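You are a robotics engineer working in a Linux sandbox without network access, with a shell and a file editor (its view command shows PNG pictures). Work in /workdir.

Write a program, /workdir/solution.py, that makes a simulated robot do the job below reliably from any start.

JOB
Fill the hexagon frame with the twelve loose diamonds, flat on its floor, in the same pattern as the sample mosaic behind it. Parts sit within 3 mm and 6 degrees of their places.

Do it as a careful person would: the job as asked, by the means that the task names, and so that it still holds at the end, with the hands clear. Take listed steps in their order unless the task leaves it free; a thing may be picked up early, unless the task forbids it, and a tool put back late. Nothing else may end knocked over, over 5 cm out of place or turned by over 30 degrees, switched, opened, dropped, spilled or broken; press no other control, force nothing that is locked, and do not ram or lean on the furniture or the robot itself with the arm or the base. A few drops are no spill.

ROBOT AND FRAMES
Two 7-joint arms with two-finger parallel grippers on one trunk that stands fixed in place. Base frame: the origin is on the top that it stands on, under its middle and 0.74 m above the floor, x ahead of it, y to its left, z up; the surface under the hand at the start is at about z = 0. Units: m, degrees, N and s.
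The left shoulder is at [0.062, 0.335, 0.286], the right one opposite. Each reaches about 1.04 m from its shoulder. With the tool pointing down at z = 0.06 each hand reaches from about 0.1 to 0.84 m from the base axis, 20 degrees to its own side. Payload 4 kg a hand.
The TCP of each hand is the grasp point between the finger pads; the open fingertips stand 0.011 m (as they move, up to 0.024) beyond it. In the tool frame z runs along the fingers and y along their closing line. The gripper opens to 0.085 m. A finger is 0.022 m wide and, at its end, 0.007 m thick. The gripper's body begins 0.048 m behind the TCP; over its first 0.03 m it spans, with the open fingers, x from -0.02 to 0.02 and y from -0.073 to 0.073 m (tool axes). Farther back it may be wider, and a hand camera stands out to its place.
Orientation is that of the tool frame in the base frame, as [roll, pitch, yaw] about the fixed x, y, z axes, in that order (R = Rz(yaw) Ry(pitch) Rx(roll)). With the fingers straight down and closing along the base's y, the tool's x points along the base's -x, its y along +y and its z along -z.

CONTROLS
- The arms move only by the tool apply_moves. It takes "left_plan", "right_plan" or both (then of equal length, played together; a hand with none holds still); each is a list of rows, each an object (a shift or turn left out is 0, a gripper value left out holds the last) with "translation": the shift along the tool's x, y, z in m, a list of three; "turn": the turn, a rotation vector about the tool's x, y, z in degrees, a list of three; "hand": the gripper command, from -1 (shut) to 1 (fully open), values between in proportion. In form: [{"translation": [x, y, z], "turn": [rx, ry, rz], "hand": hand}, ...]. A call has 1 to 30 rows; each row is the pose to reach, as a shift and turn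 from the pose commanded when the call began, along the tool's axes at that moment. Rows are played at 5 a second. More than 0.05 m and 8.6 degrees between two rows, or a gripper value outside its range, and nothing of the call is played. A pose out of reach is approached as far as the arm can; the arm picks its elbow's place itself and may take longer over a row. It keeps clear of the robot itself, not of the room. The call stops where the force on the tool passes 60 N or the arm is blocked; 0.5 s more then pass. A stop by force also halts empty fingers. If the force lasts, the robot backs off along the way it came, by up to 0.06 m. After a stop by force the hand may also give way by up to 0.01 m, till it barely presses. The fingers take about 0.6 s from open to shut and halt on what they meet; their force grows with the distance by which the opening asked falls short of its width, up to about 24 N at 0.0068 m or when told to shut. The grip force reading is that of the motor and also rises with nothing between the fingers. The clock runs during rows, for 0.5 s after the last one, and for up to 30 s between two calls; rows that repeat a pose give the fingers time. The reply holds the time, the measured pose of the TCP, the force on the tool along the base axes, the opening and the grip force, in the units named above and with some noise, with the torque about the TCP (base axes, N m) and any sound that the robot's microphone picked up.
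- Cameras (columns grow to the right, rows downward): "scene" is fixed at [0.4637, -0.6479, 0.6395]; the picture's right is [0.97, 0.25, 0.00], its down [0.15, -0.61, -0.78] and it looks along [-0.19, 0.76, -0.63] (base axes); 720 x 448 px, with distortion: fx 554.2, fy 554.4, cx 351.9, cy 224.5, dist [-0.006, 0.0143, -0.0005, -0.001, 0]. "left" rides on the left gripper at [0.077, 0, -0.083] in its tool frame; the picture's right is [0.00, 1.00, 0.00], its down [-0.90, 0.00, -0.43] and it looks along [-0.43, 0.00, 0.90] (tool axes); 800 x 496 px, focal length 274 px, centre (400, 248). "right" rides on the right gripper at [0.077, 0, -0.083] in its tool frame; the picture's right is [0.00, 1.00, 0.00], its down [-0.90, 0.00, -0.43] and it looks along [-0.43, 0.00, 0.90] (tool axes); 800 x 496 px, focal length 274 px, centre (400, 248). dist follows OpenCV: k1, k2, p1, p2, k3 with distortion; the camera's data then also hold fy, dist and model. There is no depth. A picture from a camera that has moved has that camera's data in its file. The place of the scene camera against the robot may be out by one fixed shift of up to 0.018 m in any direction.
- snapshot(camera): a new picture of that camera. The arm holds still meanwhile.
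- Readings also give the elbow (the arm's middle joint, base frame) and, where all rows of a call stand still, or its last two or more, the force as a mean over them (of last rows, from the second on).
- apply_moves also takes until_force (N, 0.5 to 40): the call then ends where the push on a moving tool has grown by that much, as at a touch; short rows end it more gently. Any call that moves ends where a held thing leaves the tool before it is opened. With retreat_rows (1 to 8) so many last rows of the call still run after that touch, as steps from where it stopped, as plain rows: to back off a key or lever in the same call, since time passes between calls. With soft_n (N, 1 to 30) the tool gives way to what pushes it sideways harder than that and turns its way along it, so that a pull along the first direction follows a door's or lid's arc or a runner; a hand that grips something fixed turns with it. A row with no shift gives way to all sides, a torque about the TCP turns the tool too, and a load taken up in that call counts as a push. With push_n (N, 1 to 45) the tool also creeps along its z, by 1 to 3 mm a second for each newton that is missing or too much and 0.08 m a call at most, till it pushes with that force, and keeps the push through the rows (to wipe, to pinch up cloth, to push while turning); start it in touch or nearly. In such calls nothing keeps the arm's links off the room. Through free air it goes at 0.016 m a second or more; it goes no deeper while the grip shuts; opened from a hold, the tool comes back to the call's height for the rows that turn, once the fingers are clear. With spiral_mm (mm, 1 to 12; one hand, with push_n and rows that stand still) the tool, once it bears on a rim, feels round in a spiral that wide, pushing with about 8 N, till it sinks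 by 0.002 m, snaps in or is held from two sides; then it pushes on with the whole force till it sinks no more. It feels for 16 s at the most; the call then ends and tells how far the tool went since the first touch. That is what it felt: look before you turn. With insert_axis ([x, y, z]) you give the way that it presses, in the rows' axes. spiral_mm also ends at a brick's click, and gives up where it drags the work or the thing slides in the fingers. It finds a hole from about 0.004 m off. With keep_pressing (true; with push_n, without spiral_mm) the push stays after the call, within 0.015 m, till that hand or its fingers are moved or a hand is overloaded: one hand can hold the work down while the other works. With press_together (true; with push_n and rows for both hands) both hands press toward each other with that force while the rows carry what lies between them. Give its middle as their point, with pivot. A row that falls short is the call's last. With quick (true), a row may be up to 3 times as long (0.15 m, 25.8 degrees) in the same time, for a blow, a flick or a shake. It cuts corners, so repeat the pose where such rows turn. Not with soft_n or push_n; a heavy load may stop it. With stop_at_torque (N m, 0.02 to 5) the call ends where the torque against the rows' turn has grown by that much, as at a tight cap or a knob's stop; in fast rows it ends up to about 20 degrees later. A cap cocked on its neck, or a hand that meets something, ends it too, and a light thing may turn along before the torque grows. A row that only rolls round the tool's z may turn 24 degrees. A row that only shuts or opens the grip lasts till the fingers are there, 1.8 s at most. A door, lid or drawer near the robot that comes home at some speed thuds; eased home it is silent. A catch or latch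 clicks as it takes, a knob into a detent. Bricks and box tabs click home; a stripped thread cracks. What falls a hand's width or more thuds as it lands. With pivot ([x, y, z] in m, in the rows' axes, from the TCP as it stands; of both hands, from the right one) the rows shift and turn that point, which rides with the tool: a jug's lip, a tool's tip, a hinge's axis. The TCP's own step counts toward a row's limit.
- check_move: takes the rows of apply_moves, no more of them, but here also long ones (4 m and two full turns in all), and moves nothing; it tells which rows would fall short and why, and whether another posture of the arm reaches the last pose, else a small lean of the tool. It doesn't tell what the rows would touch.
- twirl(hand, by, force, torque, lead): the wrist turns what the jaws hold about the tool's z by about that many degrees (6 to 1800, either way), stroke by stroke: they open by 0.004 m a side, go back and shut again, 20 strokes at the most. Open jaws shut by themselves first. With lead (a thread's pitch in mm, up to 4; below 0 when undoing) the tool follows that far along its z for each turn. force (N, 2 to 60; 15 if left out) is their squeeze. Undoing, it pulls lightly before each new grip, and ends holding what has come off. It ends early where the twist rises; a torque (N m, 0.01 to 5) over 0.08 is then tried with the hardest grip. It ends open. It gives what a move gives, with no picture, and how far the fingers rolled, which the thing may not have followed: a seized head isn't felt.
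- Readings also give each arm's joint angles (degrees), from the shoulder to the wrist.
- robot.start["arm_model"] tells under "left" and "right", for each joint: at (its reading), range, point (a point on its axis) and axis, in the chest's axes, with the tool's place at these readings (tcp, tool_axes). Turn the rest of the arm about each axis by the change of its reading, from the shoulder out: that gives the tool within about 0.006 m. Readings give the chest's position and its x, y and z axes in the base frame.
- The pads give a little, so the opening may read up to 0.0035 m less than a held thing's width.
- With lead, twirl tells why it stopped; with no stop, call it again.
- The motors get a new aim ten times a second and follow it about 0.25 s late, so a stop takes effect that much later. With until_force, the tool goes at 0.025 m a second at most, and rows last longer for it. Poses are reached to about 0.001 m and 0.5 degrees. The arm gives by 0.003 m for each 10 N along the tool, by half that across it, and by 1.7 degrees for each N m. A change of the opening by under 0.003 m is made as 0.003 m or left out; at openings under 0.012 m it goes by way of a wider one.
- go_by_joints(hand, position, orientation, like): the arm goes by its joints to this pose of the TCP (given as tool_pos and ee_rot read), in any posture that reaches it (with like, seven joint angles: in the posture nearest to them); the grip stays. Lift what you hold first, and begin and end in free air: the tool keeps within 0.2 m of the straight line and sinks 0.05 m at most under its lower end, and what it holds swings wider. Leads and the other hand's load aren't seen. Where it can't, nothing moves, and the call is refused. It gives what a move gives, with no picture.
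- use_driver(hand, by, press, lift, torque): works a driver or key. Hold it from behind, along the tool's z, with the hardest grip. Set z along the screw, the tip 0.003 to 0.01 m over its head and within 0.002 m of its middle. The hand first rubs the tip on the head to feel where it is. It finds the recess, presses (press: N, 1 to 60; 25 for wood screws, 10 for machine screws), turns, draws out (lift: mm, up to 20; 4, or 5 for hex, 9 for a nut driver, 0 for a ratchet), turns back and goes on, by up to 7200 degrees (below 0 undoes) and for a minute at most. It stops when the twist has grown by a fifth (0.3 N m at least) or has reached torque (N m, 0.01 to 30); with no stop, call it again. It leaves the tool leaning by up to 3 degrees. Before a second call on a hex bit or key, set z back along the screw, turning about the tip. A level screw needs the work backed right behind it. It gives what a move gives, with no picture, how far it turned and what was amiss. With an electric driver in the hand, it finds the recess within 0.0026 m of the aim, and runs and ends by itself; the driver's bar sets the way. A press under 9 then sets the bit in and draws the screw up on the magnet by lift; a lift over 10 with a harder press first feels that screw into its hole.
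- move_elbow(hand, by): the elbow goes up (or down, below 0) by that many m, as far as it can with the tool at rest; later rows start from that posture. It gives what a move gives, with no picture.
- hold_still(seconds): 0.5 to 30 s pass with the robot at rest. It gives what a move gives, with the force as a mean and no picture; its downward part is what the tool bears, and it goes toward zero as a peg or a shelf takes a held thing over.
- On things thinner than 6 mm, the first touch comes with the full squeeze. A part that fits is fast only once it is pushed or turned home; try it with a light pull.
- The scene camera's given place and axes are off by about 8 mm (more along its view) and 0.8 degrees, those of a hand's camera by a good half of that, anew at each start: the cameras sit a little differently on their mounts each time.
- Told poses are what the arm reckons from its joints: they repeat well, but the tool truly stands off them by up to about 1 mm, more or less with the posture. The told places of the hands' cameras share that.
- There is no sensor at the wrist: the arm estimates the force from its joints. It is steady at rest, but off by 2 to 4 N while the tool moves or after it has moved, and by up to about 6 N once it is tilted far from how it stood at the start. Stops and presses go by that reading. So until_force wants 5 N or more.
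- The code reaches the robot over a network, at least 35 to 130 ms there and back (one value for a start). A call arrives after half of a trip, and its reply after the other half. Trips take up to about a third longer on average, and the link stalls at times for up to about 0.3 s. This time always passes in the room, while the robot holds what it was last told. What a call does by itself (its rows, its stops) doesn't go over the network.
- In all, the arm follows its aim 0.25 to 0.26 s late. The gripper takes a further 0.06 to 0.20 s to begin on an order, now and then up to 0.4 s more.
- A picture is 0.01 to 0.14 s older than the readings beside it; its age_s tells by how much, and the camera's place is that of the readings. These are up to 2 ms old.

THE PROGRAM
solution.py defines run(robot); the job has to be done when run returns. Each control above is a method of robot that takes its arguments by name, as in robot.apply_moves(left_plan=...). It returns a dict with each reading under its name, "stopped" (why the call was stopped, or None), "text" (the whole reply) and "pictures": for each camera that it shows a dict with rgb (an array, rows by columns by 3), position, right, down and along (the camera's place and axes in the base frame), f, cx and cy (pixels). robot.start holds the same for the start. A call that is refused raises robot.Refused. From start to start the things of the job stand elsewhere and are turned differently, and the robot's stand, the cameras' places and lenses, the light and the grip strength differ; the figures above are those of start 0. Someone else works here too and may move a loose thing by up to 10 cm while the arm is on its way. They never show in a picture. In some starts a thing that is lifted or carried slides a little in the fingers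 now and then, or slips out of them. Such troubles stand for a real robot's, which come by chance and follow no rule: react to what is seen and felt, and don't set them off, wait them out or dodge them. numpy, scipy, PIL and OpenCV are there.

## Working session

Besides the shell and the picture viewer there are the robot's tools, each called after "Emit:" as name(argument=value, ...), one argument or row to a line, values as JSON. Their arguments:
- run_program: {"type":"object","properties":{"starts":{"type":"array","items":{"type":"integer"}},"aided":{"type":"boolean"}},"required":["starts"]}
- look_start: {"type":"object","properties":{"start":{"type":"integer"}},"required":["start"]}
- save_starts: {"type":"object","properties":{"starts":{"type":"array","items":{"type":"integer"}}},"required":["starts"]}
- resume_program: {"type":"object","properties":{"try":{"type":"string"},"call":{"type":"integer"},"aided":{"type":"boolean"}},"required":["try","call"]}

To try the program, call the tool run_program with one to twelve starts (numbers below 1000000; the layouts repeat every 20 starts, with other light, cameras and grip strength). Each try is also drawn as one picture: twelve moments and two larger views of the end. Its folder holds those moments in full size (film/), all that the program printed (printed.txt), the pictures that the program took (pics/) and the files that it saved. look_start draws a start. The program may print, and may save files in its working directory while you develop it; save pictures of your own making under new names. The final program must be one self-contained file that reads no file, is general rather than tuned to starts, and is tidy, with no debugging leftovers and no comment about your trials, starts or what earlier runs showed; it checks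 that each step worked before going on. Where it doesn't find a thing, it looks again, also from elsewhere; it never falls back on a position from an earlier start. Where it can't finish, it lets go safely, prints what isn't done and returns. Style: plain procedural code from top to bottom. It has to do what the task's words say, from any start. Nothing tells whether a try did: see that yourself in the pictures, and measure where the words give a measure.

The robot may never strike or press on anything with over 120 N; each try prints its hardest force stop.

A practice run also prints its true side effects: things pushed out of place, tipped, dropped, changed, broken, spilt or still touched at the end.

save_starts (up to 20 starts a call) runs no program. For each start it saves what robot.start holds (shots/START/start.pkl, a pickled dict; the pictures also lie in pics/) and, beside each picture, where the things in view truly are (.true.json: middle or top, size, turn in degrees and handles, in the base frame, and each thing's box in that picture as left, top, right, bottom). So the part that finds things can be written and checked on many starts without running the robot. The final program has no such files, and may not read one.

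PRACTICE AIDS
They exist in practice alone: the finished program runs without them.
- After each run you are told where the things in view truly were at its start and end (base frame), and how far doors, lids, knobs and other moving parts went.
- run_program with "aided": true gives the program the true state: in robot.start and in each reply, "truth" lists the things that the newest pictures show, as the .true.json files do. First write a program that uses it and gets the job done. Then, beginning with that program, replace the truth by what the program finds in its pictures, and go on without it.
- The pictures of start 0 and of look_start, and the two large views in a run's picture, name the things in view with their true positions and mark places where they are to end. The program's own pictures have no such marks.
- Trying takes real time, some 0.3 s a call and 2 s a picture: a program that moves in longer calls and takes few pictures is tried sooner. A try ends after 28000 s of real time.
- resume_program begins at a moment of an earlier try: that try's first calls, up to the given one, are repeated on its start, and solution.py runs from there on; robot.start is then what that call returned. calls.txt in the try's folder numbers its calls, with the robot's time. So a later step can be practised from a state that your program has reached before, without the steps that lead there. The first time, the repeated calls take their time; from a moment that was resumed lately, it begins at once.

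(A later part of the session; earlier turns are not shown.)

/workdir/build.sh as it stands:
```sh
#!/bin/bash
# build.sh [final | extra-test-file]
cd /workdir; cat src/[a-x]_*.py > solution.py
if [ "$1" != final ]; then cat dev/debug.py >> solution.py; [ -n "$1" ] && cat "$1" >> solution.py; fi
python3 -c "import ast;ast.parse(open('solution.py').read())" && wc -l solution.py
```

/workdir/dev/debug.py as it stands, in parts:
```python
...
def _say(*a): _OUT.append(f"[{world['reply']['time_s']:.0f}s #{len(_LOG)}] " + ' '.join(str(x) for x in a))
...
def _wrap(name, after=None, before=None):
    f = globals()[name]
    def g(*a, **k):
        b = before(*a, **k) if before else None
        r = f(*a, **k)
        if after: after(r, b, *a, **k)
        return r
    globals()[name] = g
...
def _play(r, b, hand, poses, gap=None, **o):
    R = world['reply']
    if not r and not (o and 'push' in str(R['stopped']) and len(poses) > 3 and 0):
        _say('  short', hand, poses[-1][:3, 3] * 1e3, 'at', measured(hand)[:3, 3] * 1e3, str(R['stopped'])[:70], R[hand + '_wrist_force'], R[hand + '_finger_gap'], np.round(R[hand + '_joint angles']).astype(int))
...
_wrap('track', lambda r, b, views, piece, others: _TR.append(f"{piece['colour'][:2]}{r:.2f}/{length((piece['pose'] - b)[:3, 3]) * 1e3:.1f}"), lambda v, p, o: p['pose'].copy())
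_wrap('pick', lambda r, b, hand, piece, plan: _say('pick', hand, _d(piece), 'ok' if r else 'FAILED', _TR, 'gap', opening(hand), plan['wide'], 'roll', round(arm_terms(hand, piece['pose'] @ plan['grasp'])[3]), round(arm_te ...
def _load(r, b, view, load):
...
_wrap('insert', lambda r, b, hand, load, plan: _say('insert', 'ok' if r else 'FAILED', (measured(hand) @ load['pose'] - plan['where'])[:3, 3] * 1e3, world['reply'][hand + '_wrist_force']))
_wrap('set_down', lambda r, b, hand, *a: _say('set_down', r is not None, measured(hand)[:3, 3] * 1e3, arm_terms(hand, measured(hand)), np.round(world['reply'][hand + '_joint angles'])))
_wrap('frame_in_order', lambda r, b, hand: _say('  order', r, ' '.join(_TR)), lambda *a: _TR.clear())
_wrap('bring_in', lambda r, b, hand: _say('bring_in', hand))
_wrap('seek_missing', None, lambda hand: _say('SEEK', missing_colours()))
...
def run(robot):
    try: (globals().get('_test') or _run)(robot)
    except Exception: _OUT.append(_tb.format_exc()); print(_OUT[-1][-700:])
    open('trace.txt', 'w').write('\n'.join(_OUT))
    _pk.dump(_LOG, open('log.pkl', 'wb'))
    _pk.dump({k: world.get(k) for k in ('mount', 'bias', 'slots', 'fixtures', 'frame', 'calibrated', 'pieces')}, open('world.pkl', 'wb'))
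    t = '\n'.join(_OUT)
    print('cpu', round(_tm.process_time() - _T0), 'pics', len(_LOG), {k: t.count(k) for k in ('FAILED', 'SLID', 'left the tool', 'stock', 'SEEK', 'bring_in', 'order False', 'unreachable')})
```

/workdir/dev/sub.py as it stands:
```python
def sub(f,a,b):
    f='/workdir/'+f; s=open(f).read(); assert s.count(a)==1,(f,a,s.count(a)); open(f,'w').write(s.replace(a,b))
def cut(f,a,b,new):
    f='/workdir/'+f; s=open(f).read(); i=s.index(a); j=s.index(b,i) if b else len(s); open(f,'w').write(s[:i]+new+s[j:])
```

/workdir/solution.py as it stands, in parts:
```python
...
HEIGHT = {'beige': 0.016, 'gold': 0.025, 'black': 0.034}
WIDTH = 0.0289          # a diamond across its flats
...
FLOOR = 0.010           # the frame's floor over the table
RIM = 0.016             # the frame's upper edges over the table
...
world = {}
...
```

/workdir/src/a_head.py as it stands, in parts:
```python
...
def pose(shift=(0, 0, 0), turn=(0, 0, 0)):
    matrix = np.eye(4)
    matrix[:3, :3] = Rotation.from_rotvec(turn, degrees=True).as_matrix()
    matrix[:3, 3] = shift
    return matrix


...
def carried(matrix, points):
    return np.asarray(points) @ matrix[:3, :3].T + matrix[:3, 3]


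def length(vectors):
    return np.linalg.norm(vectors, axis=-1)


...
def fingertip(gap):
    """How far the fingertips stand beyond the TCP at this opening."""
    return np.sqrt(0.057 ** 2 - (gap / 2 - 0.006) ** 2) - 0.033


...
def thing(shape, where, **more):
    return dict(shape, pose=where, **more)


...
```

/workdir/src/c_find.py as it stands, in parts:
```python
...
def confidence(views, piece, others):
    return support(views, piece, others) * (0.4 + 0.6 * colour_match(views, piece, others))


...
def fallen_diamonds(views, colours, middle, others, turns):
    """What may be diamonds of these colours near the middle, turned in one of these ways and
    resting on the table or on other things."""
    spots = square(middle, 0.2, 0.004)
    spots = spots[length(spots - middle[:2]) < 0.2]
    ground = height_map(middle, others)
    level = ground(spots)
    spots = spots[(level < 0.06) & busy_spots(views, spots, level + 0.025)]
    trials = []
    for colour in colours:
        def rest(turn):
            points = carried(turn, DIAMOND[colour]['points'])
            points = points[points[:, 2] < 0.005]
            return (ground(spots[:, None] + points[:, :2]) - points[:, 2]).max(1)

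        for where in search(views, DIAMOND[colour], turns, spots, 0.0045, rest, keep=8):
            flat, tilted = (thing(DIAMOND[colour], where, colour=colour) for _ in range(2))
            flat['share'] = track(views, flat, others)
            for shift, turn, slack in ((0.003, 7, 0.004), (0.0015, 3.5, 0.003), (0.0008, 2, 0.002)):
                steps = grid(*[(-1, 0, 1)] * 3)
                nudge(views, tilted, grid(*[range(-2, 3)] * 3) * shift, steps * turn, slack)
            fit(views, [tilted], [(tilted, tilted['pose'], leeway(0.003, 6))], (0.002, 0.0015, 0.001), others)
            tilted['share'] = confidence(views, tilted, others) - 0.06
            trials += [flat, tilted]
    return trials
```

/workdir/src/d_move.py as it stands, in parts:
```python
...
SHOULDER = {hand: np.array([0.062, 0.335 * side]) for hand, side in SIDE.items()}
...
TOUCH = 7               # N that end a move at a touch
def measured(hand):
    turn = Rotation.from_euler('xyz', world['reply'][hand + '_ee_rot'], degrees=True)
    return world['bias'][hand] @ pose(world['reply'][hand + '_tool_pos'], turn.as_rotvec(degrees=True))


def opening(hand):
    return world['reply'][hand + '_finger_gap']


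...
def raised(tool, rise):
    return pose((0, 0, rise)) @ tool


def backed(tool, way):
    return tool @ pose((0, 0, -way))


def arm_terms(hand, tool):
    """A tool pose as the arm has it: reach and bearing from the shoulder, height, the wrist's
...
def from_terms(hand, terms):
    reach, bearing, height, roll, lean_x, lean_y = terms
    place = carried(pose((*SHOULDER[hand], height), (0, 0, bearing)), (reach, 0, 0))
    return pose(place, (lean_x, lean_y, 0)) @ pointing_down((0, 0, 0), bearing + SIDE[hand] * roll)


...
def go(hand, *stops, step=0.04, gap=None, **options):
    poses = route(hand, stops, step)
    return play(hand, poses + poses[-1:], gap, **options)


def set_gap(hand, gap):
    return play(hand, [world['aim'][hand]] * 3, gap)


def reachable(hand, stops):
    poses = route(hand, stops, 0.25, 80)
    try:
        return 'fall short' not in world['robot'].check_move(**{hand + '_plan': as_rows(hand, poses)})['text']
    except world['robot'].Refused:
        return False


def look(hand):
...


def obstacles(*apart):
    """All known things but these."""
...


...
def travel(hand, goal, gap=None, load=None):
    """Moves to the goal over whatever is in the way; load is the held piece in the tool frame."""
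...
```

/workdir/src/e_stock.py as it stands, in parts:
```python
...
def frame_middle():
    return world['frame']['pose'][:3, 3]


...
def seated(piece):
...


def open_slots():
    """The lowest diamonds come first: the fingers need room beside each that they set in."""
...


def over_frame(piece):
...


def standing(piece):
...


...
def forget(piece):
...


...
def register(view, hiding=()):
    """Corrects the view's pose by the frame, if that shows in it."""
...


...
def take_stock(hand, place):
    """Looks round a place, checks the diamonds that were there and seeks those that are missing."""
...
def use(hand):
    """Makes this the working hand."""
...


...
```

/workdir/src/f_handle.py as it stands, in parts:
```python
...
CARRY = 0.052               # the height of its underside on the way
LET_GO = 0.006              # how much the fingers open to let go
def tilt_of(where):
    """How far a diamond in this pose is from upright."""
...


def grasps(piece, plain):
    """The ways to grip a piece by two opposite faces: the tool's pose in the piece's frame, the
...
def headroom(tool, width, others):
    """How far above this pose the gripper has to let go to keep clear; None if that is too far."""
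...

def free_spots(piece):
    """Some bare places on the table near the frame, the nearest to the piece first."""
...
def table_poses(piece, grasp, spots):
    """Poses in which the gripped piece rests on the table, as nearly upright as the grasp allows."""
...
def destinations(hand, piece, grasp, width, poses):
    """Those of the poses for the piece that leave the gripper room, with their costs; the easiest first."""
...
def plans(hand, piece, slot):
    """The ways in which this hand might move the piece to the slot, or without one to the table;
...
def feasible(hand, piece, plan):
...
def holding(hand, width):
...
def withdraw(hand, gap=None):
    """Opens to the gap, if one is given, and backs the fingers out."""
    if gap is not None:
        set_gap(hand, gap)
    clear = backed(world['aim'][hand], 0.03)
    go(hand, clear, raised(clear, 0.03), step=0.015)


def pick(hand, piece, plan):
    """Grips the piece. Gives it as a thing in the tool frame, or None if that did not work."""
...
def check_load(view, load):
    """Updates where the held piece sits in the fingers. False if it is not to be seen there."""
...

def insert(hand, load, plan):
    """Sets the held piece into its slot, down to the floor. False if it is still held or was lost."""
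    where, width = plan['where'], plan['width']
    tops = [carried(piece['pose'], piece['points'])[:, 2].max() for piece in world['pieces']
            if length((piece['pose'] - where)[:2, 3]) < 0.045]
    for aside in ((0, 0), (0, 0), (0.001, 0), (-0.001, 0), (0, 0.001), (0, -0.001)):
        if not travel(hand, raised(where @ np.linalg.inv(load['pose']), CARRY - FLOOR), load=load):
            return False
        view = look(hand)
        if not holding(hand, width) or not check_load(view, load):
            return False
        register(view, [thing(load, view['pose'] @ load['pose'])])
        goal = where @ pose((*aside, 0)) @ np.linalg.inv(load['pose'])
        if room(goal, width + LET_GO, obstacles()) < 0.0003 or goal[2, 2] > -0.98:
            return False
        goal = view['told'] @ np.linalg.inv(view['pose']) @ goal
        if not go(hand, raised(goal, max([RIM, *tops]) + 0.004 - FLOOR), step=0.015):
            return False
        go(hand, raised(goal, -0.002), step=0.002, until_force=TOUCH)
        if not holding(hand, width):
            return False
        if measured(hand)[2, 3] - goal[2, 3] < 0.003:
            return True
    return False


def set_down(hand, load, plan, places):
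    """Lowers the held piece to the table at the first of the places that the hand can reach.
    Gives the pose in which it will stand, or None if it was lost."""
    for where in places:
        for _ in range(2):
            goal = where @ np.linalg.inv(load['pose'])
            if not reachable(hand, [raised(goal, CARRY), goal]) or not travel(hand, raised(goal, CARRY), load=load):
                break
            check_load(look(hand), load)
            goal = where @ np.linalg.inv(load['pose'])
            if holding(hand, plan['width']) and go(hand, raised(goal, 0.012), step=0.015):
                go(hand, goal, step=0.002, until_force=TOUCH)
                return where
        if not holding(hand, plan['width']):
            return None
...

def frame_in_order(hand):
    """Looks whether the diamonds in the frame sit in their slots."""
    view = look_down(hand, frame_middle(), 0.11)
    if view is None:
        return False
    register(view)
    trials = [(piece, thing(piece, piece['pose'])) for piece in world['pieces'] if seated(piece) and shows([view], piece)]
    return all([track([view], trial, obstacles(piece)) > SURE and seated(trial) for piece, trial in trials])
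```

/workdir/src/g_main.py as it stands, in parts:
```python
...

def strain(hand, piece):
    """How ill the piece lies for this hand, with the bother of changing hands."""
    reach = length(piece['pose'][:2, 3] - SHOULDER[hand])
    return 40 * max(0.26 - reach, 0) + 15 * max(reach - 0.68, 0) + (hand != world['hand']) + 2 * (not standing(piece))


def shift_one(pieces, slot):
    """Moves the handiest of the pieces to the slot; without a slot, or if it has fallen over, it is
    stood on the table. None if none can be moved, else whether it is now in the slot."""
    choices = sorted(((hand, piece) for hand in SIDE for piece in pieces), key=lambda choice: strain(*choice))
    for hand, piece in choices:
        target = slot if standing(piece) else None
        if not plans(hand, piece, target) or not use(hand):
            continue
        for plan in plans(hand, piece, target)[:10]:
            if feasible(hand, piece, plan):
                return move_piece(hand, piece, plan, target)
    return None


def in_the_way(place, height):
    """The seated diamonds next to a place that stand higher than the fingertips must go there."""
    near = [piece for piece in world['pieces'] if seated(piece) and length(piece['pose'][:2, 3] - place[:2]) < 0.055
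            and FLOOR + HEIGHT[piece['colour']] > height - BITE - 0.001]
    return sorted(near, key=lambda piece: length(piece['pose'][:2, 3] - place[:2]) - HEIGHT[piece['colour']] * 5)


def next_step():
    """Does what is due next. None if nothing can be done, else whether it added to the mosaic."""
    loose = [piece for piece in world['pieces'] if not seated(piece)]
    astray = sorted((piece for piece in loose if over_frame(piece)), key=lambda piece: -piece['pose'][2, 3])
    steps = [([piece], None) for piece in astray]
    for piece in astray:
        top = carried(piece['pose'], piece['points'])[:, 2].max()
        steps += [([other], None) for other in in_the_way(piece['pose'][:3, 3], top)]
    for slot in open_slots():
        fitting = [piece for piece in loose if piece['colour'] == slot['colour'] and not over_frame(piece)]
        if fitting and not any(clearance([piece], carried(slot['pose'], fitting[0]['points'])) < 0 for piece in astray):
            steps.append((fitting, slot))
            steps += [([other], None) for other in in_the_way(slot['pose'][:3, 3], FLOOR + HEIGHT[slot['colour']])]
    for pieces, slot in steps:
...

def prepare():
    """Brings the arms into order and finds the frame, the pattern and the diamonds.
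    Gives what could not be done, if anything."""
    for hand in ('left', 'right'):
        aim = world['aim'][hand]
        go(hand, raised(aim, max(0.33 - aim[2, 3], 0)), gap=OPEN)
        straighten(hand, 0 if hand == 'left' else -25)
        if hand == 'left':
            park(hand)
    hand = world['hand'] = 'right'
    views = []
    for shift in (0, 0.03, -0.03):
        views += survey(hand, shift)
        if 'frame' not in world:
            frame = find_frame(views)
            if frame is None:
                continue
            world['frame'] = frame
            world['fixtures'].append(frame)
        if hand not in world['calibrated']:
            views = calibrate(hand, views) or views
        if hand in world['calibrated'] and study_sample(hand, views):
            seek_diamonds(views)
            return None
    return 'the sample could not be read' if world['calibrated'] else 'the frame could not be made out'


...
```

```bash
cd /workdir && python3 - <<'E'
exec(open('dev/sub.py').read())
cut('src/f_handle.py','def insert(','def frame_in_order','''def insert(hand, load, plan):
    """Lowers the held piece into its slot as far as the fingers can go. False if that did not work."""
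    where, width = plan['where'], plan['width']
    tops = [carried(piece['pose'], piece['points'])[:, 2].max() for piece in world['pieces']
            if length((piece['pose'] - where)[:2, 3]) < 0.045]
    for aside in ((0, 0), (0, 0), (0.001, 0), (-0.001, 0), (0, 0.001), (0, -0.001)):
        if not travel(hand, raised(where @ np.linalg.inv(load['pose']), CARRY - FLOOR), load=load):
            return False
        view = look(hand)
        if not holding(hand, width) or not check_load(view, load):
            return False
        register(view, [thing(load, view['pose'] @ load['pose'])])
        goal = where @ pose((*aside, 0)) @ np.linalg.inv(load['pose'])
        rise = headroom(goal, width, obstacles())
        if rise is None or goal[2, 2] > -0.98:
            return False
        goal = view['told'] @ np.linalg.inv(view['pose']) @ goal
        if go(hand, raised(goal, max([RIM, *tops]) + 0.004 - FLOOR), step=0.015):
            go(hand, raised(goal, rise), step=0.002, until_force=TOUCH)
        if not holding(hand, width):
            return False
        if measured(hand)[2, 3] - goal[2, 3] < min(rise + 0.003, 0.005):
            return True
    return False


def press_home(hand, piece, tool):
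    """Presses on the piece's top with shut fingers. Gives how much higher than expected it is felt."""
    tool = tool.copy()
    tool[:3, 3] = piece['pose'][:3, 3] + (0, 0, HEIGHT[piece['colour']] / 2 + fingertip(0))
    go(hand, raised(tool, 0.02), raised(tool, 0.008), step=0.008, gap=0)
    go(hand, raised(tool, -0.003), step=0.002, until_force=TOUCH)
    excess = measured(hand)[2, 3] - tool[2, 3]
    go(hand, raised(tool, 0.03))
    return excess


def set_down(hand, load, plan, places):
    """Lowers the held piece to the table at the first of the places that the hand can reach,
    or else right where it is."""
    for where in places:
        goal = where @ np.linalg.inv(load['pose'])
        if reachable(hand, [raised(goal, CARRY), goal]) and travel(hand, raised(goal, CARRY), load=load):
            check_load(look(hand), load)
            goal = where @ np.linalg.inv(load['pose'])
            goal = raised(goal, headroom(goal, plan['width'], obstacles()) or 0)
            if holding(hand, plan['width']) and go(hand, raised(goal, 0.012), step=0.015):
                go(hand, goal, step=0.002, until_force=TOUCH)
                return
        if not holding(hand, plan['width']):
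            return
    go(hand, raised(world['aim'][hand], -world['aim'][hand][2, 3]), step=0.004, until_force=TOUCH)


def move_piece(hand, piece, plan, slot):
    """Takes the piece to the slot, or to the table without one. Then looks at what came of it."""
    load = pick(hand, piece, plan)
    if load is None:
        take_stock(hand, piece['pose'][:3, 3])
        return False
    forget(piece)
    inserted = slot is not None and insert(hand, load, plan)
    if not inserted and holding(hand, plan['width']):
        here = thing(load, measured(hand) @ load['pose'])
        poses = table_poses(here, plan['grasp'], free_spots(here))
        places = [where for _, where in islice(destinations(hand, here, plan['grasp'], plan['width'], poses), 12)]
        set_down(hand, load, plan, places if slot else [plan['where'], *places])
    place = (measured(hand) @ load['pose'])[:3, 3]
    withdraw(hand, plan['width'] + LET_GO)
    if inserted:
        piece['pose'] = plan['where']
        excess = press_home(hand, piece, plan['where'] @ plan['grasp'])
        if abs(excess) < 0.0015:
            world['pieces'].append(piece)
            if frame_in_order(hand):
                return True
    take_stock(hand, place)
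    return False


''')
sub('src/f_handle.py',"""    clear = backed(world['aim'][hand], 0.03)
    go(hand, clear, raised(clear, 0.03), step=0.015)
""","""    go(hand, backed(world['aim'][hand], 0.03), step=0.01)
""")
sub('src/c_find.py',"""            tilted['share'] = confidence(views, tilted, others) - 0.06
            trials += [flat, tilted]
""","""            tilted['share'] = confidence(views, tilted, others) - 0.06
            slope = length(tilted['pose'][2, :3] - flat['pose'][2, :3])
            trials += [flat, tilted] if slope > 0.07 or abs(tilted['pose'] - flat['pose'])[2, 3] > 0.002 else [flat]
""")
cut('src/g_main.py','def strain','def prepare','''def strain(hand, piece):
    """How ill the piece lies for this hand, with the bother of changing hands."""
    reach = length(piece['pose'][:2, 3] - SHOULDER[hand])
    nearest, farthest = (0.26, 0.66) if standing(piece) else (0.34, 0.56)
    return 40 * max(nearest - reach, 0) + 15 * max(reach - farthest, 0) + (hand != world['hand'])


def shift_one(pieces, slot):
    """Moves the handiest of the pieces to the slot, or without a slot to a free place on the table.
    None if none can be moved, else whether it is now in the slot."""
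    for hand, piece in sorted(((hand, piece) for hand in SIDE for piece in pieces), key=lambda choice: strain(*choice)):
        if hand != world['hand'] and not plans(hand, piece, slot) or not use(hand):
            continue
        for plan in plans(hand, piece, slot):
            if feasible(hand, piece, plan):
                return move_piece(hand, piece, plan, slot)
    return None


def neighbours(item):
    """The diamonds next to a piece or a slot, the highest first."""
    away = lambda piece: length((piece['pose'] - item['pose'])[:2, 3])
    return sorted((piece for piece in world['pieces'] if piece is not item and away(piece) < 0.06),
                  key=lambda piece: away(piece) - 5 * piece['pose'][2, 3])


def useful_moves():
    """The moves that would help now, as pieces to choose from and a slot; the best first."""
    loose = [piece for piece in world['pieces'] if not seated(piece)]
    astray = sorted((piece for piece in loose if over_frame(piece)), key=lambda piece: -piece['pose'][2, 3])
    for piece in astray + [other for piece in astray for other in neighbours(piece)]:
        yield [piece], None
    for slot in [] if astray else open_slots():
        fitting = [piece for piece in loose if piece['colour'] == slot['colour']]
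        if any(headroom(slot['pose'] @ grasp, WIDTH, obstacles()) is not None for grasp, _, _ in grasps(slot, True)):
            yield [piece for piece in fitting if standing(piece)], slot
            yield fitting, None
            yield [other for piece in fitting for other in neighbours(piece)], None
        elif fitting:
            yield from (([other], None) for other in neighbours(slot))


def next_step():
    """Does what is due next. None if nothing can be done, else whether it added to the mosaic."""
    for pieces, slot in useful_moves():
        result = shift_one(pieces, slot)
        if result is not None:
            return result
    return None


''')
sub('dev/debug.py',"_say('set_down', r is not None,","_say('set_down', opening(hand),")
sub('dev/debug.py',"_wrap('bring_in'","_wrap('press_home', lambda r, b, hand, *a: _say('  press', round(r * 1e3, 1), 'HIGH' if abs(r) > .0015 else ''))\n_wrap('bring_in'")
sub('dev/debug.py',"plan['wide'], 'roll'","round(plan['wide'], 4), 'tilt', round(tilt_of(piece['pose'] @ plan['grasp'])), round(tilt_of(plan['where'] @ plan['grasp'])), 'resid', round(tilt_of(plan['where'])), 'roll'")
sub('dev/debug.py',"'order False', 'unreachable')","'order False', 'HIGH')")
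E
./build.sh
```

```text
1421 solution.py
```

Emit:
run_program(
  starts=[21,3,4],
)

```text
start 21: the program ran to its end; ended at 424 s after 297 calls; force stops 0; side effects: none; picture: runs/009_start21/film.png
truly, at the start (base frame, m): beige diamond middle [0.248, 0.146, 0.008], turned 105.0 degrees; beige diamond middle [0.296, -0.271, 0.008], turned -50.0 degrees; beige diamond middle [0.34, 0.249, 0.008], turned -80.0 degrees; beige diamond middle [0.279, 0.279, 0.008], turned -91.0 degrees; gold diamond middle [0.247, -0.15, 0.013], turned -103.0 degrees; gold diamond middle [0.384, -0.136, 0.013], turned 4.0 degrees; gold diamond middle [0.395, 0.149, 0.013], turned -70.0 degrees; gold diamond middle [0.395, -0.209, 0.013], turned -17.0 degrees; black diamond middle [0.451, 0.236, 0.017], turned 146.0 degrees; black diamond middle [0.174, -0.247, 0.017], turned -76.0 degrees; black diamond middle [0.135, -0.089, 0.017], turned -105.0 degrees; black diamond middle [0.155, 0.091, 0.017], turned -92.0 degrees; hexagon frame middle [0.285, -0.002, 0.011], turned -90.0 degrees; sample mosaic middle [0.549, -0.024, 0.068], turned -95.0 degrees; teal t-shirt middle [0.328, 0.612, 0.032], its own corners (two of the hem, then the upper outer ends) [[0.303, 0.584, 0.002], [0.313, 0.643, 0.001], [0.298, 0.702, 0.001], [0.372, 0.567, 0.001]], the middle of its top edge [0.343, 0.635, 0.061], 19% lying open
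truly, at the end (base frame, m): beige diamond middle [0.301, -0.027, 0.018], turned 120.0 degrees; beige diamond middle [0.27, 0.024, 0.018], turned -60.0 degrees; beige diamond middle [0.241, -0.027, 0.018], turned -60.0 degrees; beige diamond middle [0.33, 0.025, 0.018], turned -60.0 degrees; gold diamond middle [0.286, -0.053, 0.023], turned -179.0 degrees; gold diamond middle [0.314, -0.001, 0.023], turned 0.0 degrees; gold diamond middle [0.285, 0.05, 0.023], turned 0.0 degrees; gold diamond middle [0.256, -0.002, 0.023], turned 1.0 degrees; black diamond middle [0.3, 0.024, 0.027], turned 60.0 degrees; black diamond middle [0.241, 0.024, 0.027], turned -120.0 degrees; black diamond middle [0.27, -0.027, 0.027], turned -120.0 degrees; black diamond middle [0.33, -0.026, 0.027], turned -120.0 degrees; hexagon frame middle [0.285, -0.002, 0.011], turned -90.0 degrees; sample mosaic middle [0.549, -0.024, 0.068], turned -95.0 degrees; stamp holder middle [0.275, -0.622, 0.041], turned -90.0 degrees; letter s block middle [0.225, -0.482, 0.015], turned 5.0 degrees
The mosaic is complete.
cpu 32 pics 71 {'FAILED': 0, 'SLID': 2, 'left the tool': 0, 'stock': 1, 'SEEK': 0, 'bring_in': 1, 'order False': 0, 'HIGH': 0}

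start 3: the program ran to its end; ended at 440 s after 298 calls; force stops 0; side effects: none; picture: runs/009_start3/film.png
truly, at the start (base frame, m): beige diamond middle [0.163, 0.095, 0.008], turned -61.0 degrees; beige diamond middle [0.345, -0.179, 0.008], turned -77.0 degrees; beige diamond middle [0.288, 0.271, 0.008], turned -32.0 degrees; beige diamond middle [0.159, 0.231, 0.008], turned -83.0 degrees; gold diamond middle [0.24, -0.144, 0.013], turned -118.0 degrees; gold diamond middle [0.421, -0.119, 0.013], turned -6.0 degrees; gold diamond middle [0.389, 0.133, 0.013], turned -65.0 degrees; gold diamond middle [0.432, -0.198, 0.013], turned 159.0 degrees; black diamond middle [0.393, 0.248, 0.017], turned -91.0 degrees; black diamond middle [0.128, -0.194, 0.017], turned 28.0 degrees; black diamond middle [0.161, -0.103, 0.017], turned -71.0 degrees; black diamond middle [0.281, 0.146, 0.017], turned -102.0 degrees; sample mosaic middle [0.529, 0.064, 0.068], turned -72.0 degrees; hexagon frame middle [0.285, -0.002, 0.011], turned -90.0 degrees; teal t-shirt middle [0.328, 0.612, 0.032], its own corners (two of the hem, then the upper outer ends) [[0.303, 0.584, 0.002], [0.313, 0.643, 0.001], [0.298, 0.702, 0.001], [0.372, 0.567, 0.001]], the middle of its top edge [0.343, 0.635, 0.061], 19% lying open; end stop middle [0.36, -0.447, 0.021], turned -90.0 degrees
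truly, at the end (base frame, m): beige diamond middle [0.3, -0.027, 0.018], turned -60.0 degrees; beige diamond middle [0.33, 0.024, 0.018], turned -60.0 degrees; beige diamond middle [0.27, 0.024, 0.018], turned -60.0 degrees; beige diamond middle [0.24, -0.027, 0.018], turned -60.0 degrees; gold diamond middle [0.285, 0.05, 0.023], turned 180.0 degrees; gold diamond middle [0.286, -0.053, 0.023], turned 0.0 degrees; gold diamond middle [0.314, -0.002, 0.023], turned 0.0 degrees; gold diamond middle [0.255, -0.002, 0.023], turned 180.0 degrees; black diamond middle [0.27, -0.027, 0.027], turned -120.0 degrees; black diamond middle [0.241, 0.025, 0.027], turned 60.0 degrees; black diamond middle [0.3, 0.025, 0.027], turned -120.0 degrees; black diamond middle [0.329, -0.027, 0.027], turned -120.0 degrees; hexagon frame middle [0.285, -0.001, 0.011], turned -90.0 degrees; sample mosaic middle [0.529, 0.064, 0.068], turned -72.0 degrees; stamp holder middle [0.275, -0.622, 0.041], turned -90.0 degrees; letter s block middle [0.225, -0.482, 0.015], turned 5.0 degrees
The mosaic is complete.
cpu 33 pics 71 {'FAILED': 0, 'SLID': 1, 'left the tool': 0, 'stock': 1, 'SEEK': 0, 'bring_in': 1, 'order False': 0, 'HIGH': 0}

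start 4: the program ran to its end; ended at 412 s after 297 calls; force stops 0; side effects: none; picture: runs/009_start4/film.png
truly, at the start (base frame, m): beige diamond middle [0.211, 0.116, 0.008], turned -91.0 degrees; beige diamond middle [0.419, -0.267, 0.008], turned -96.0 degrees; beige diamond middle [0.376, 0.236, 0.008], turned -41.0 degrees; beige diamond middle [0.215, 0.269, 0.008], turned 98.0 degrees; gold diamond middle [0.287, -0.141, 0.013], turned -86.0 degrees; gold diamond middle [0.343, -0.154, 0.013], turned -87.0 degrees; gold diamond middle [0.447, 0.137, 0.013], turned -86.0 degrees; gold diamond middle [0.438, -0.173, 0.013], turned -87.0 degrees; black diamond middle [0.477, 0.236, 0.017], turned -131.0 degrees; black diamond middle [0.192, -0.237, 0.017], turned 115.0 degrees; black diamond middle [0.179, -0.092, 0.017], turned -81.0 degrees; black diamond middle [0.335, 0.148, 0.017], turned -111.0 degrees; hexagon frame middle [0.335, -0.002, 0.011], turned -90.0 degrees; sample mosaic middle [0.584, -0.061, 0.068], turned -95.0 degrees; teal t-shirt middle [0.378, 0.611, 0.032], its own corners (two of the hem, then the upper outer ends) [[0.353, 0.584, 0.002], [0.363, 0.643, 0.001], [0.348, 0.702, 0.001], [0.422, 0.567, 0.001]], the middle of its top edge [0.393, 0.635, 0.061], 19% lying open
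truly, at the end (base frame, m): beige diamond middle [0.291, -0.027, 0.018], turned -60.0 degrees; beige diamond middle [0.38, 0.024, 0.018], turned -60.0 degrees; beige diamond middle [0.35, -0.028, 0.018], turned -60.0 degrees; beige diamond middle [0.321, 0.024, 0.018], turned 120.0 degrees; gold diamond middle [0.335, 0.05, 0.023], turned -180.0 degrees; gold diamond middle [0.335, -0.054, 0.023], turned 0.0 degrees; gold diamond middle [0.306, -0.002, 0.023], turned 0.0 degrees; gold diamond middle [0.366, -0.001, 0.023], turned 180.0 degrees; black diamond middle [0.35, 0.024, 0.027], turned -120.0 degrees; black diamond middle [0.292, 0.024, 0.027], turned 60.0 degrees; black diamond middle [0.321, -0.027, 0.027], turned -120.0 degrees; black diamond middle [0.38, -0.027, 0.027], turned -120.0 degrees; hexagon frame middle [0.335, -0.002, 0.011], turned -90.0 degrees; sample mosaic middle [0.584, -0.061, 0.068], turned -95.0 degrees; stamp holder middle [0.325, -0.622, 0.041], turned -90.0 degrees
The mosaic is complete.
cpu 32 pics 71 {'FAILED': 0, 'SLID': 1, 'left the tool': 0, 'stock': 1, 'SEEK': 0, 'bring_in': 1, 'order False': 0, 'HIGH': 0}
```

```bash
cd /workdir; grep -h -E "SLID|short|FAILED" runs/009_start*/trace.txt | cut -c1-200; for f in runs/009_start*/trace.txt; do grep -h "press" $f | awk '{printf "%s ",$4}'; echo; done; grep -h "insert" runs/009_start21/trace.txt
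```

```text
[98s #16]   short right [300.97 -28.01  46.68] at [301.3 -28.   50.1] stopped in row 7 (right hand): the force on the tool changed by as muc [-0.6, 2.0, 1.5] 0.0 [ 45  34  -8 117  10  29  89]
[122s #20]   short right [241.57 -27.99  46.68] at [241.6 -28.6  50.1] stopped in row 7 (right hand): the force on the tool changed by as muc [-1.0, 2.7, 3.2] 0.0 [ 51  32 -10 123  12  26  80]
[146s #24]   short right [330.69  23.42  46.68] at [330.2  22.8  50.2] stopped in row 7 (right hand): the force on the tool changed by as muc [-1.6, 2.6, 1.9] 0.0 [ 44  39 -12 105  12  37  87]
[171s #28]   short right [271.29  23.44  46.68] at [271.6  23.5  50. ] stopped in row 7 (right hand): the force on the tool changed by as muc [-1.5, 1.7, 4.6] 0.0 [ 62  36   4 112  -4  32  35]
[184s #32]   load True [-0.97  0.34  3.24] [ 0.05 -0.58  0.04] SLID
[195s #32]   short right [286.11 -53.72  55.68] at [286.5 -53.4  59.1] stopped in row 7 (right hand): the force on the tool changed by as muc [-1.9, 0.3, 4.1] 0.0 [ 64  31  18 123 -20  28  -1]
[218s #36]   short right [315.83  -2.29  55.68] at [316.3  -1.8  59.1] None [-0.6, 1.9, 9.4] 0.0 [ 67  36  21 112 -21  36  -2]
[219s #36]   short right [315.83  -2.29  88.68] at [315.6  -3.3  84.9] None [0.3, 0.1, 1.2] 0.0 [ 67  33  22 111 -19  40  -4]
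[233s #40]   load True [-0.78  0.34  0.63] [0.1  4.22 0.03] SLID
[243s #40]   short right [256.43  -2.27  55.68] at [256.8  -2.   59.2] stopped in row 7 (right hand): the force on the tool changed by as muc [-2.4, 2.1, 1.8] 0.0 [ 74  33  21 118 -21  32  -8]
[267s #44]   short right [286.15  49.16  55.68] at [286.5  49.   59.2] stopped in row 7 (right hand): the force on the tool changed by as muc [-1.1, 0.0, 4.4] 0.0 [ 53  38  -9 106   9  37  83]
[292s #48]   short right [330.67 -28.02  64.68] at [331.2 -27.8  67.9] None [-1.5, -0.4, 8.6] 0.0 [ 51  33   4 113  -4  34  46]
[293s #48]   short right [330.67 -28.02  97.68] at [330.3 -28.4  94.5] None [-1.9, 2.8, -1.0] 0.0 [ 51  30   4 112  -3  38  45]
[317s #52]   short right [271.27 -28.    64.68] at [271.1 -27.9  68. ] stopped in row 7 (right hand): the force on the tool changed by as muc [-0.7, 1.9, 2.9] 0.0 [ 58  30   4 120  -4  30  40]
[343s #56]   short right [300.99  23.43  64.68] at [301.5  24.1  68. ] None [-0.5, 0.3, 7.7] 0.0 [ 68  36  18 109 -17  38 -10]
[344s #56]   short right [300.99  23.43  97.68] at [300.5  23.2  94.6] None [-1.4, 1.4, 0.2] 0.0 [ 69  33  19 108 -15  42 -11]
[404s #66]   short left [241.59  23.46  64.68] at [241.59  23.57  67.7 ] stopped in row 7 (left hand): the force on the tool changed by as much [-0.2, 1.3, 0.4] 0.0 [ 41  32 -25 122  25  32   6]
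[103s #16]   short right [299.8  -28.1   46.68] at [300.1 -27.7  49.7] stopped in row 7 (right hand): the force on the tool changed by as muc [0.9, -0.7, 1.6] 0.0 [ 46  34  -7 117   8  29  91]
[129s #20]   short right [240.4  -28.08  46.68] at [240.9 -27.1  49.6] stopped in row 7 (right hand): the force on the tool changed by as muc [0.9, 0.2, 1.2] 0.0 [ 62  32   4 124  -5  25  36]
[153s #24]   short right [329.52  23.33  46.68] at [329.4  23.8  49.7] stopped in row 7 (right hand): the force on the tool changed by as muc [0.2, -0.7, 1.6] 0.0 [ 57  38   6 106  -7  36  44]
[178s #28]   short right [270.12  23.35  46.68] at [270.4  23.2  49.5] stopped in row 7 (right hand): the force on the tool changed by as muc [0.2, -0.8, 1.2] 0.0 [ 63  36   5 113  -5  32  36]
[204s #32]   short right [284.94 -53.82  55.68] at [285.4 -53.8  58.6] stopped in row 7 (right hand): the force on the tool changed by as muc [0.9, 0.2, 2.1] 0.0 [ 64  31  19 123 -20  29   0]
[229s #36]   short right [314.66  -2.39  55.68] at [314.7  -2.3  58.8] stopped in row 7 (right hand): the force on the tool changed by as muc [1.0, 0.2, 1.4] 0.0 [ 45  36 -10 111  11  34  88]
[254s #40]   short right [255.26  -2.37  55.68] at [255.4  -2.1  58.5] stopped in row 7 (right hand): the force on the tool changed by as muc [0.1, 0.2, 1.2] 0.0 [ 52  33 -10 118  11  30  80]
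[280s #44]   short right [284.98  49.07  55.68] at [284.9  49.3  58.7] stopped in row 7 (right hand): the force on the tool changed by as muc [0.2, 0.5, 2.5] 0.0 [ 71  38  18 107 -18  38 -13]
[305s #48]   short right [329.5  -28.11  64.68] at [329.7 -27.6  67.7] None [0.7, -0.4, 8.1] 0.0 [ 60  34  17 114 -16  35  -2]
[306s #48]   short right [329.5  -28.11  97.68] at [329.3 -28.4  94.6] None [1.3, 0.2, -0.5] 0.0 [ 61  30  18 112 -14  40  -4]
[334s #52]   short right [270.1  -28.09  64.68] at [270.  -27.8  67.6] stopped in row 7 (right hand): the force on the tool changed by as muc [1.5, 0.3, 2.0] 0.0 [ 57  30   3 120  -3  30  37]
[358s #56]   short right [299.82  23.34  64.68] at [299.9  23.5  67.5] stopped in row 7 (right hand): the force on the tool changed by as muc [1.3, -0.1, 1.9] 0.0 [ 67  36  17 109 -16  38 -11]
[410s #66]   load True [-1.82  0.43  2.19] [-0.    3.    0.04] SLID
[422s #66]   short left [240.42  23.36  64.68] at [240.56  22.84  68.  ] stopped in row 7 (left hand): the force on the tool changed by as much [0.1, 0.3, 0.5] 0.0 [ 61  29   2 122  -3  28 -86]
[92s #16]   short right [349.61 -27.86  46.68] at [349.6 -27.9  49.9] stopped in row 7 (right hand): the force on the tool changed by as muc [1.4, -2.3, 1.3] 0.0 [ 41  37  -7 111   7  33  97]
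[114s #20]   short right [290.21 -27.82  46.68] at [289.8 -27.6  49.8] stopped in row 7 (right hand): the force on the tool changed by as muc [0.3, -2.4, -1.2] 0.0 [ 47  34  -8 118  10  29  87]
[138s #24]   short right [379.35  23.56  46.68] at [379.9  23.8  49.8] None [-1.0, -1.4, 5.4] 0.0 [42 42 -9 99  9 40 94]
[139s #24]   short right [379.35  23.56  79.68] at [379.2  22.7  76.5] None [0.1, -3.0, -2.3] 0.0 [ 41  39 -10  98   9  43  95]
[163s #28]   short right [319.95  23.6   46.68] at [319.6  23.6  49.8] stopped in row 7 (right hand): the force on the tool changed by as muc [0.7, -0.9, 0.6] 0.0 [ 57  38   5 107  -5  35  41]
[187s #32]   short right [334.74 -53.57  55.68] at [334.9 -53.7  58.8] stopped in row 7 (right hand): the force on the tool changed by as muc [-1.0, -2.7, 0.0] 0.0 [ 37  34 -11 116  12  32  94]
[211s #36]   short right [364.48  -2.15  55.68] at [364.8  -1.7  58.9] stopped in row 7 (right hand): the force on the tool changed by as muc [-0.4, -0.8, -0.8] 0.0 [ 60  38  19 105 -18  39   0]
[235s #40]   short right [305.08  -2.11  55.68] at [305.7  -1.9  58.7] stopped in row 7 (right hand): the force on the tool changed by as muc [-0.5, -1.7, -0.1] 0.0 [ 45  35 -12 112  12  34  86]
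[259s #44]   short right [334.82  49.31  55.68] at [335.1  49.7  58.8] stopped in row 7 (right hand): the force on the tool changed by as muc [-0.3, 0.4, 0.2] 0.0 [ 66  40  19 101 -18  41  -8]
[284s #48]   short right [379.31 -27.88  64.68] at [379.7 -27.7  67.8] None [-1.8, -4.2, 5.0] 0.0 [ 56  37  18 107 -17  39   2]
[284s #48]   short right [379.31 -27.88  97.68] at [378.6 -27.9  94.4] None [-0.8, -1.0, -0.5] 0.0 [ 56  34  19 106 -16  43   1]
[297s #52]   load True [-0.33  0.32  5.25] [ 0.09 -0.27  0.02] SLID
[308s #52]   short right [319.91 -27.84  64.68] at [319.9 -27.8  67.7] stopped in row 7 (right hand): the force on the tool changed by as muc [-0.9, -1.6, 0.7] 0.0 [ 62  33  18 115 -18  35  -2]
[334s #56]   short right [349.65  23.58  64.68] at [350.   23.4  67.8] stopped in row 7 (right hand): the force on the tool changed by as muc [-0.2, -3.3, -0.7] 0.0 [ 62  38  18 103 -17  41  -6]
0.4 0.4 0.5 0.3 0.4 0.4 0.5 0.5 0.2 0.3 0.3 0.0 
0.0 -0.1 0.0 -0.2 -0.1 0.1 -0.2 0.0 0.0 -0.1 -0.2 0.3 
0.2 0.1 0.1 0.1 0.1 0.2 0.0 0.1 0.1 0.0 0.1 -0.5 
[92s #16] insert ok [ 0.02 -0.1  -0.09] [-1.5, 1.6, 3.1]
[115s #20] insert ok [0.04 0.54 2.31] [-2.3, 0.8, 3.1]
[139s #24] insert ok [0.64 0.65 2.6 ] [0.2, 0.4, 2.4]
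[164s #28] insert ok [ 0.21 -0.07  0.45] [-1.1, 1.1, 3.1]
[189s #32] insert ok [-0.24 -0.24 -0.04] [-1.9, 2.1, 3.0]
[212s #36] insert ok [-0.73  0.55  2.9 ] [-0.4, 1.1, 1.0]
[237s #40] insert ok [-0.05 -0.01  3.13] [0.1, 1.9, 3.4]
[261s #44] insert ok [-0.17  0.26  1.75] [-1.2, 1.8, 2.8]
[286s #48] insert ok [0.14 1.02 2.97] [-0.8, 1.1, 2.8]
[311s #52] insert ok [-0.06  0.03  2.86] [-2.1, 2.2, 1.9]
[337s #56] insert ok [-0.31  0.32  2.22] [-1.0, 1.7, 1.8]
[398s #66] insert ok [-0.18  0.55  2.01] [-1.3, -0.1, -1.6]
```

```bash
cd /workdir && cat > dev/test_drop.py <<'E'
# practice only: lets go of some pieces on the way, to exercise the recovery
_insert0 = insert; _N = [0, None, None]
def insert(hand, load, plan):
    if _N[1] is None:
        _N[1] = np.random.default_rng(int(abs(frame_middle()[0]) * 1e8)); _N[2] = set(_N[1].choice(np.arange(1, 16), 5, replace=False))
    _N[0] += 1; rng = _N[1]
    if _N[0] not in _N[2]: return _insert0(hand, load, plan)
    goal = raised(plan['where'] @ np.linalg.inv(load['pose']), CARRY - FLOOR + rng.uniform(0.0, 0.02))
    share = min(1, rng.uniform(0.2, 1.6)); a, b = arm_terms(hand, raised(world['aim'][hand], CARRY)), arm_terms(hand, goal)
    t = a + (b - a) * share; t[2] = b[2]; t[4:] = rng.uniform(-14, 14, 2)
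    T = pose((*rng.uniform(-0.008, 0.008, 2), 0)) @ from_terms(hand, t)
    travel(hand, T, load=load); set_gap(hand, 0.05); set_gap(hand, 0)
    _say('DROPPED', load['colour'], T[:3, 3] * 1e3)
    return False
E
python3 - <<'E'
exec(open('/workdir/dev/sub.py').read())
sub('dev/debug.py',"if not r and not (o and 'push' in str(R['stopped']) and len(poses) > 3 and 0):","if not r and not (opening(hand) < 0.001 and 'held' not in str(R['stopped']) and length((measured(hand) - poses[-1])[:3, 3]) < 0.0045):")
E
./build.sh dev/test_drop.py
```

```text
1435 solution.py
```

Emit:
run_program(
  starts=[5,6,7],
)

```text
start 5: the program ran to its end; ended at 832 s after 550 calls; force stops 0; side effects: none; picture: runs/010_start5/film.png
truly, at the start (base frame, m): beige diamond middle [0.135, 0.107, 0.008], turned -68.0 degrees; beige diamond middle [0.273, -0.282, 0.008], turned -69.0 degrees; beige diamond middle [0.301, 0.258, 0.008], turned -101.0 degrees; beige diamond middle [0.217, 0.283, 0.008], turned 114.0 degrees; gold diamond middle [0.278, -0.141, 0.013], turned -105.0 degrees; gold diamond middle [0.419, -0.118, 0.013], turned -115.0 degrees; gold diamond middle [0.354, 0.168, 0.013], turned -87.0 degrees; gold diamond middle [0.377, -0.268, 0.013], turned -75.0 degrees; black diamond middle [0.382, 0.276, 0.017], turned -122.0 degrees; black diamond middle [0.093, -0.114, 0.017], turned -119.0 degrees; black diamond middle [0.17, -0.149, 0.017], turned -117.0 degrees; black diamond middle [0.284, 0.151, 0.017], turned -104.0 degrees; sample mosaic middle [0.494, 0.029, 0.068], turned -77.0 degrees; hexagon frame middle [0.285, -0.002, 0.011], turned -90.0 degrees; teal t-shirt middle [0.328, 0.612, 0.032], its own corners (two of the hem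, then the upper outer ends) [[0.303, 0.584, 0.002], [0.313, 0.643, 0.001], [0.298, 0.702, 0.001], [0.372, 0.567, 0.001]], the middle of its top edge [0.343, 0.635, 0.061], 19% lying open
truly, at the end (base frame, m): beige diamond middle [0.301, -0.028, 0.018], turned -60.0 degrees; beige diamond middle [0.27, 0.024, 0.018], turned -60.0 degrees; beige diamond middle [0.33, 0.024, 0.018], turned -60.0 degrees; beige diamond middle [0.241, -0.028, 0.018], turned 121.0 degrees; gold diamond middle [0.257, -0.002, 0.023], turned 180.0 degrees; gold diamond middle [0.286, -0.053, 0.023], turned -180.0 degrees; gold diamond middle [0.315, -0.002, 0.023], turned 0.0 degrees; gold diamond middle [0.285, 0.049, 0.023], turned 0.0 degrees; black diamond middle [0.463, 0.125, 0.014], turned -105.0 degrees; black diamond middle [0.33, -0.028, 0.027], turned -120.0 degrees; black diamond middle [0.271, -0.028, 0.027], turned 60.0 degrees; black diamond middle [0.3, 0.024, 0.027], turned 60.0 degrees; hexagon frame middle [0.285, -0.002, 0.011], turned -90.0 degrees; sample mosaic middle [0.494, 0.029, 0.068], turned -77.0 degrees; stamp holder middle [0.275, -0.622, 0.041], turned -90.0 degrees; letter s block middle [0.225, -0.482, 0.015], turned 5.0 degrees
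Not done: these diamonds are not in place: black.
cpu 114 pics 131 {'FAILED': 1, 'SLID': 3, 'left the tool': 0, 'stock': 11, 'SEEK': 0, 'bring_in': 3, 'order False': 0, 'HIGH': 0}

start 6: the program ran to its end; ended at 673 s after 473 calls; force stops 0; side effects: none; picture: runs/010_start6/film.png
truly, at the start (base frame, m): beige diamond middle [0.079, 0.095, 0.008], turned -90.0 degrees; beige diamond middle [0.272, -0.179, 0.008], turned -85.0 degrees; beige diamond middle [0.31, 0.324, 0.008], turned -96.0 degrees; beige diamond middle [0.145, 0.25, 0.008], turned -59.0 degrees; gold diamond middle [0.274, -0.102, 0.013], turned -95.0 degrees; gold diamond middle [0.387, -0.105, 0.013], turned -93.0 degrees; gold diamond middle [0.395, 0.14, 0.013], turned -84.0 degrees; gold diamond middle [0.4, -0.203, 0.013], turned -115.0 degrees; black diamond middle [0.439, 0.26, 0.017], turned -114.0 degrees; black diamond middle [0.075, -0.11, 0.017], turned 9.0 degrees; black diamond middle [0.192, -0.091, 0.017], turned -62.0 degrees; black diamond middle [0.276, 0.188, 0.017], turned -108.0 degrees; sample mosaic middle [0.538, -0.007, 0.068], turned -98.0 degrees; hexagon frame middle [0.285, 0.048, 0.011], turned -90.0 degrees; teal t-shirt middle [0.328, 0.662, 0.032], its own corners (two of the hem, then the upper outer ends) [[0.302, 0.634, 0.002], [0.313, 0.693, 0.001], [0.298, 0.752, 0.001], [0.372, 0.617, 0.001]], the middle of its top edge [0.343, 0.685, 0.061], 19% lying open
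truly, at the end (base frame, m): beige diamond middle [0.3, 0.022, 0.018], turned -60.0 degrees; beige diamond middle [0.241, 0.022, 0.018], turned -60.0 degrees; beige diamond middle [0.271, 0.074, 0.018], turned -60.0 degrees; beige diamond middle [0.33, 0.074, 0.018], turned -60.0 degrees; gold diamond middle [0.255, 0.048, 0.023], turned 0.0 degrees; gold diamond middle [0.314, 0.049, 0.023], turned 0.0 degrees; gold diamond middle [0.285, -0.003, 0.023], turned -180.0 degrees; gold diamond middle [0.286, 0.1, 0.023], turned 0.0 degrees; black diamond middle [0.3, 0.074, 0.027], turned -120.0 degrees; black diamond middle [0.241, 0.074, 0.027], turned 60.0 degrees; black diamond middle [0.271, 0.023, 0.027], turned -120.0 degrees; black diamond middle [0.33, 0.023, 0.027], turned -120.0 degrees; hexagon frame middle [0.285, 0.048, 0.011], turned -90.0 degrees; sample mosaic middle [0.538, -0.007, 0.068], turned -98.0 degrees; stamp holder middle [0.275, -0.572, 0.041], turned -90.0 degrees
The mosaic is complete.
cpu 70 pics 116 {'FAILED': 0, 'SLID': 0, 'left the tool': 0, 'stock': 9, 'SEEK': 0, 'bring_in': 1, 'order False': 1, 'HIGH': 0}

start 7: the program ran to its end; ended at 942 s after 617 calls; force stops 0; side effects: none; picture: runs/010_start7/film.png
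truly, at the start (base frame, m): beige diamond middle [0.086, 0.078, 0.008], turned -67.0 degrees; beige diamond middle [0.196, -0.224, 0.008], turned 67.0 degrees; beige diamond middle [0.289, 0.248, 0.008], turned -77.0 degrees; beige diamond middle [0.2, 0.168, 0.008], turned -114.0 degrees; gold diamond middle [0.212, -0.143, 0.013], turned -85.0 degrees; gold diamond middle [0.455, -0.121, 0.013], turned -15.0 degrees; gold diamond middle [0.406, 0.165, 0.013], turned -67.0 degrees; gold diamond middle [0.451, -0.226, 0.013], turned -81.0 degrees; black diamond middle [0.478, 0.155, 0.017], turned -69.0 degrees; black diamond middle [0.114, -0.211, 0.017], turned 127.0 degrees; black diamond middle [0.121, -0.06, 0.017], turned -76.0 degrees; black diamond middle [0.289, 0.131, 0.017], turned -118.0 degrees; sample mosaic middle [0.49, 0.014, 0.068], turned -84.0 degrees; hexagon frame middle [0.285, -0.002, 0.011], turned -90.0 degrees
truly, at the end (base frame, m): beige diamond middle [0.301, -0.028, 0.018], turned -60.0 degrees; beige diamond middle [0.271, 0.024, 0.018], turned 120.0 degrees; beige diamond middle [0.241, -0.027, 0.018], turned -60.0 degrees; beige diamond middle [0.33, 0.024, 0.018], turned 120.0 degrees; gold diamond middle [0.286, 0.049, 0.023], turned 0.0 degrees; gold diamond middle [0.286, -0.054, 0.023], turned -180.0 degrees; gold diamond middle [0.315, -0.002, 0.023], turned 180.0 degrees; gold diamond middle [0.256, -0.002, 0.023], turned 0.0 degrees; black diamond middle [0.301, 0.024, 0.027], turned -120.0 degrees; black diamond middle [0.33, -0.028, 0.027], turned -120.0 degrees; black diamond middle [0.272, -0.028, 0.027], turned -120.0 degrees; black diamond middle [0.241, 0.023, 0.027], turned -120.0 degrees; hexagon frame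 middle [0.285, -0.002, 0.011], turned -90.0 degrees; sample mosaic middle [0.49, 0.014, 0.068], turned -84.0 degrees; stamp holder middle [0.275, -0.622, 0.041], turned -90.0 degrees; letter s block middle [0.225, -0.482, 0.015], turned 5.0 degrees
The mosaic is complete.
cpu 136 pics 152 {'FAILED': 0, 'SLID': 2, 'left the tool': 0, 'stock': 12, 'SEEK': 0, 'bring_in': 1, 'order False': 0, 'HIGH': 0}
```

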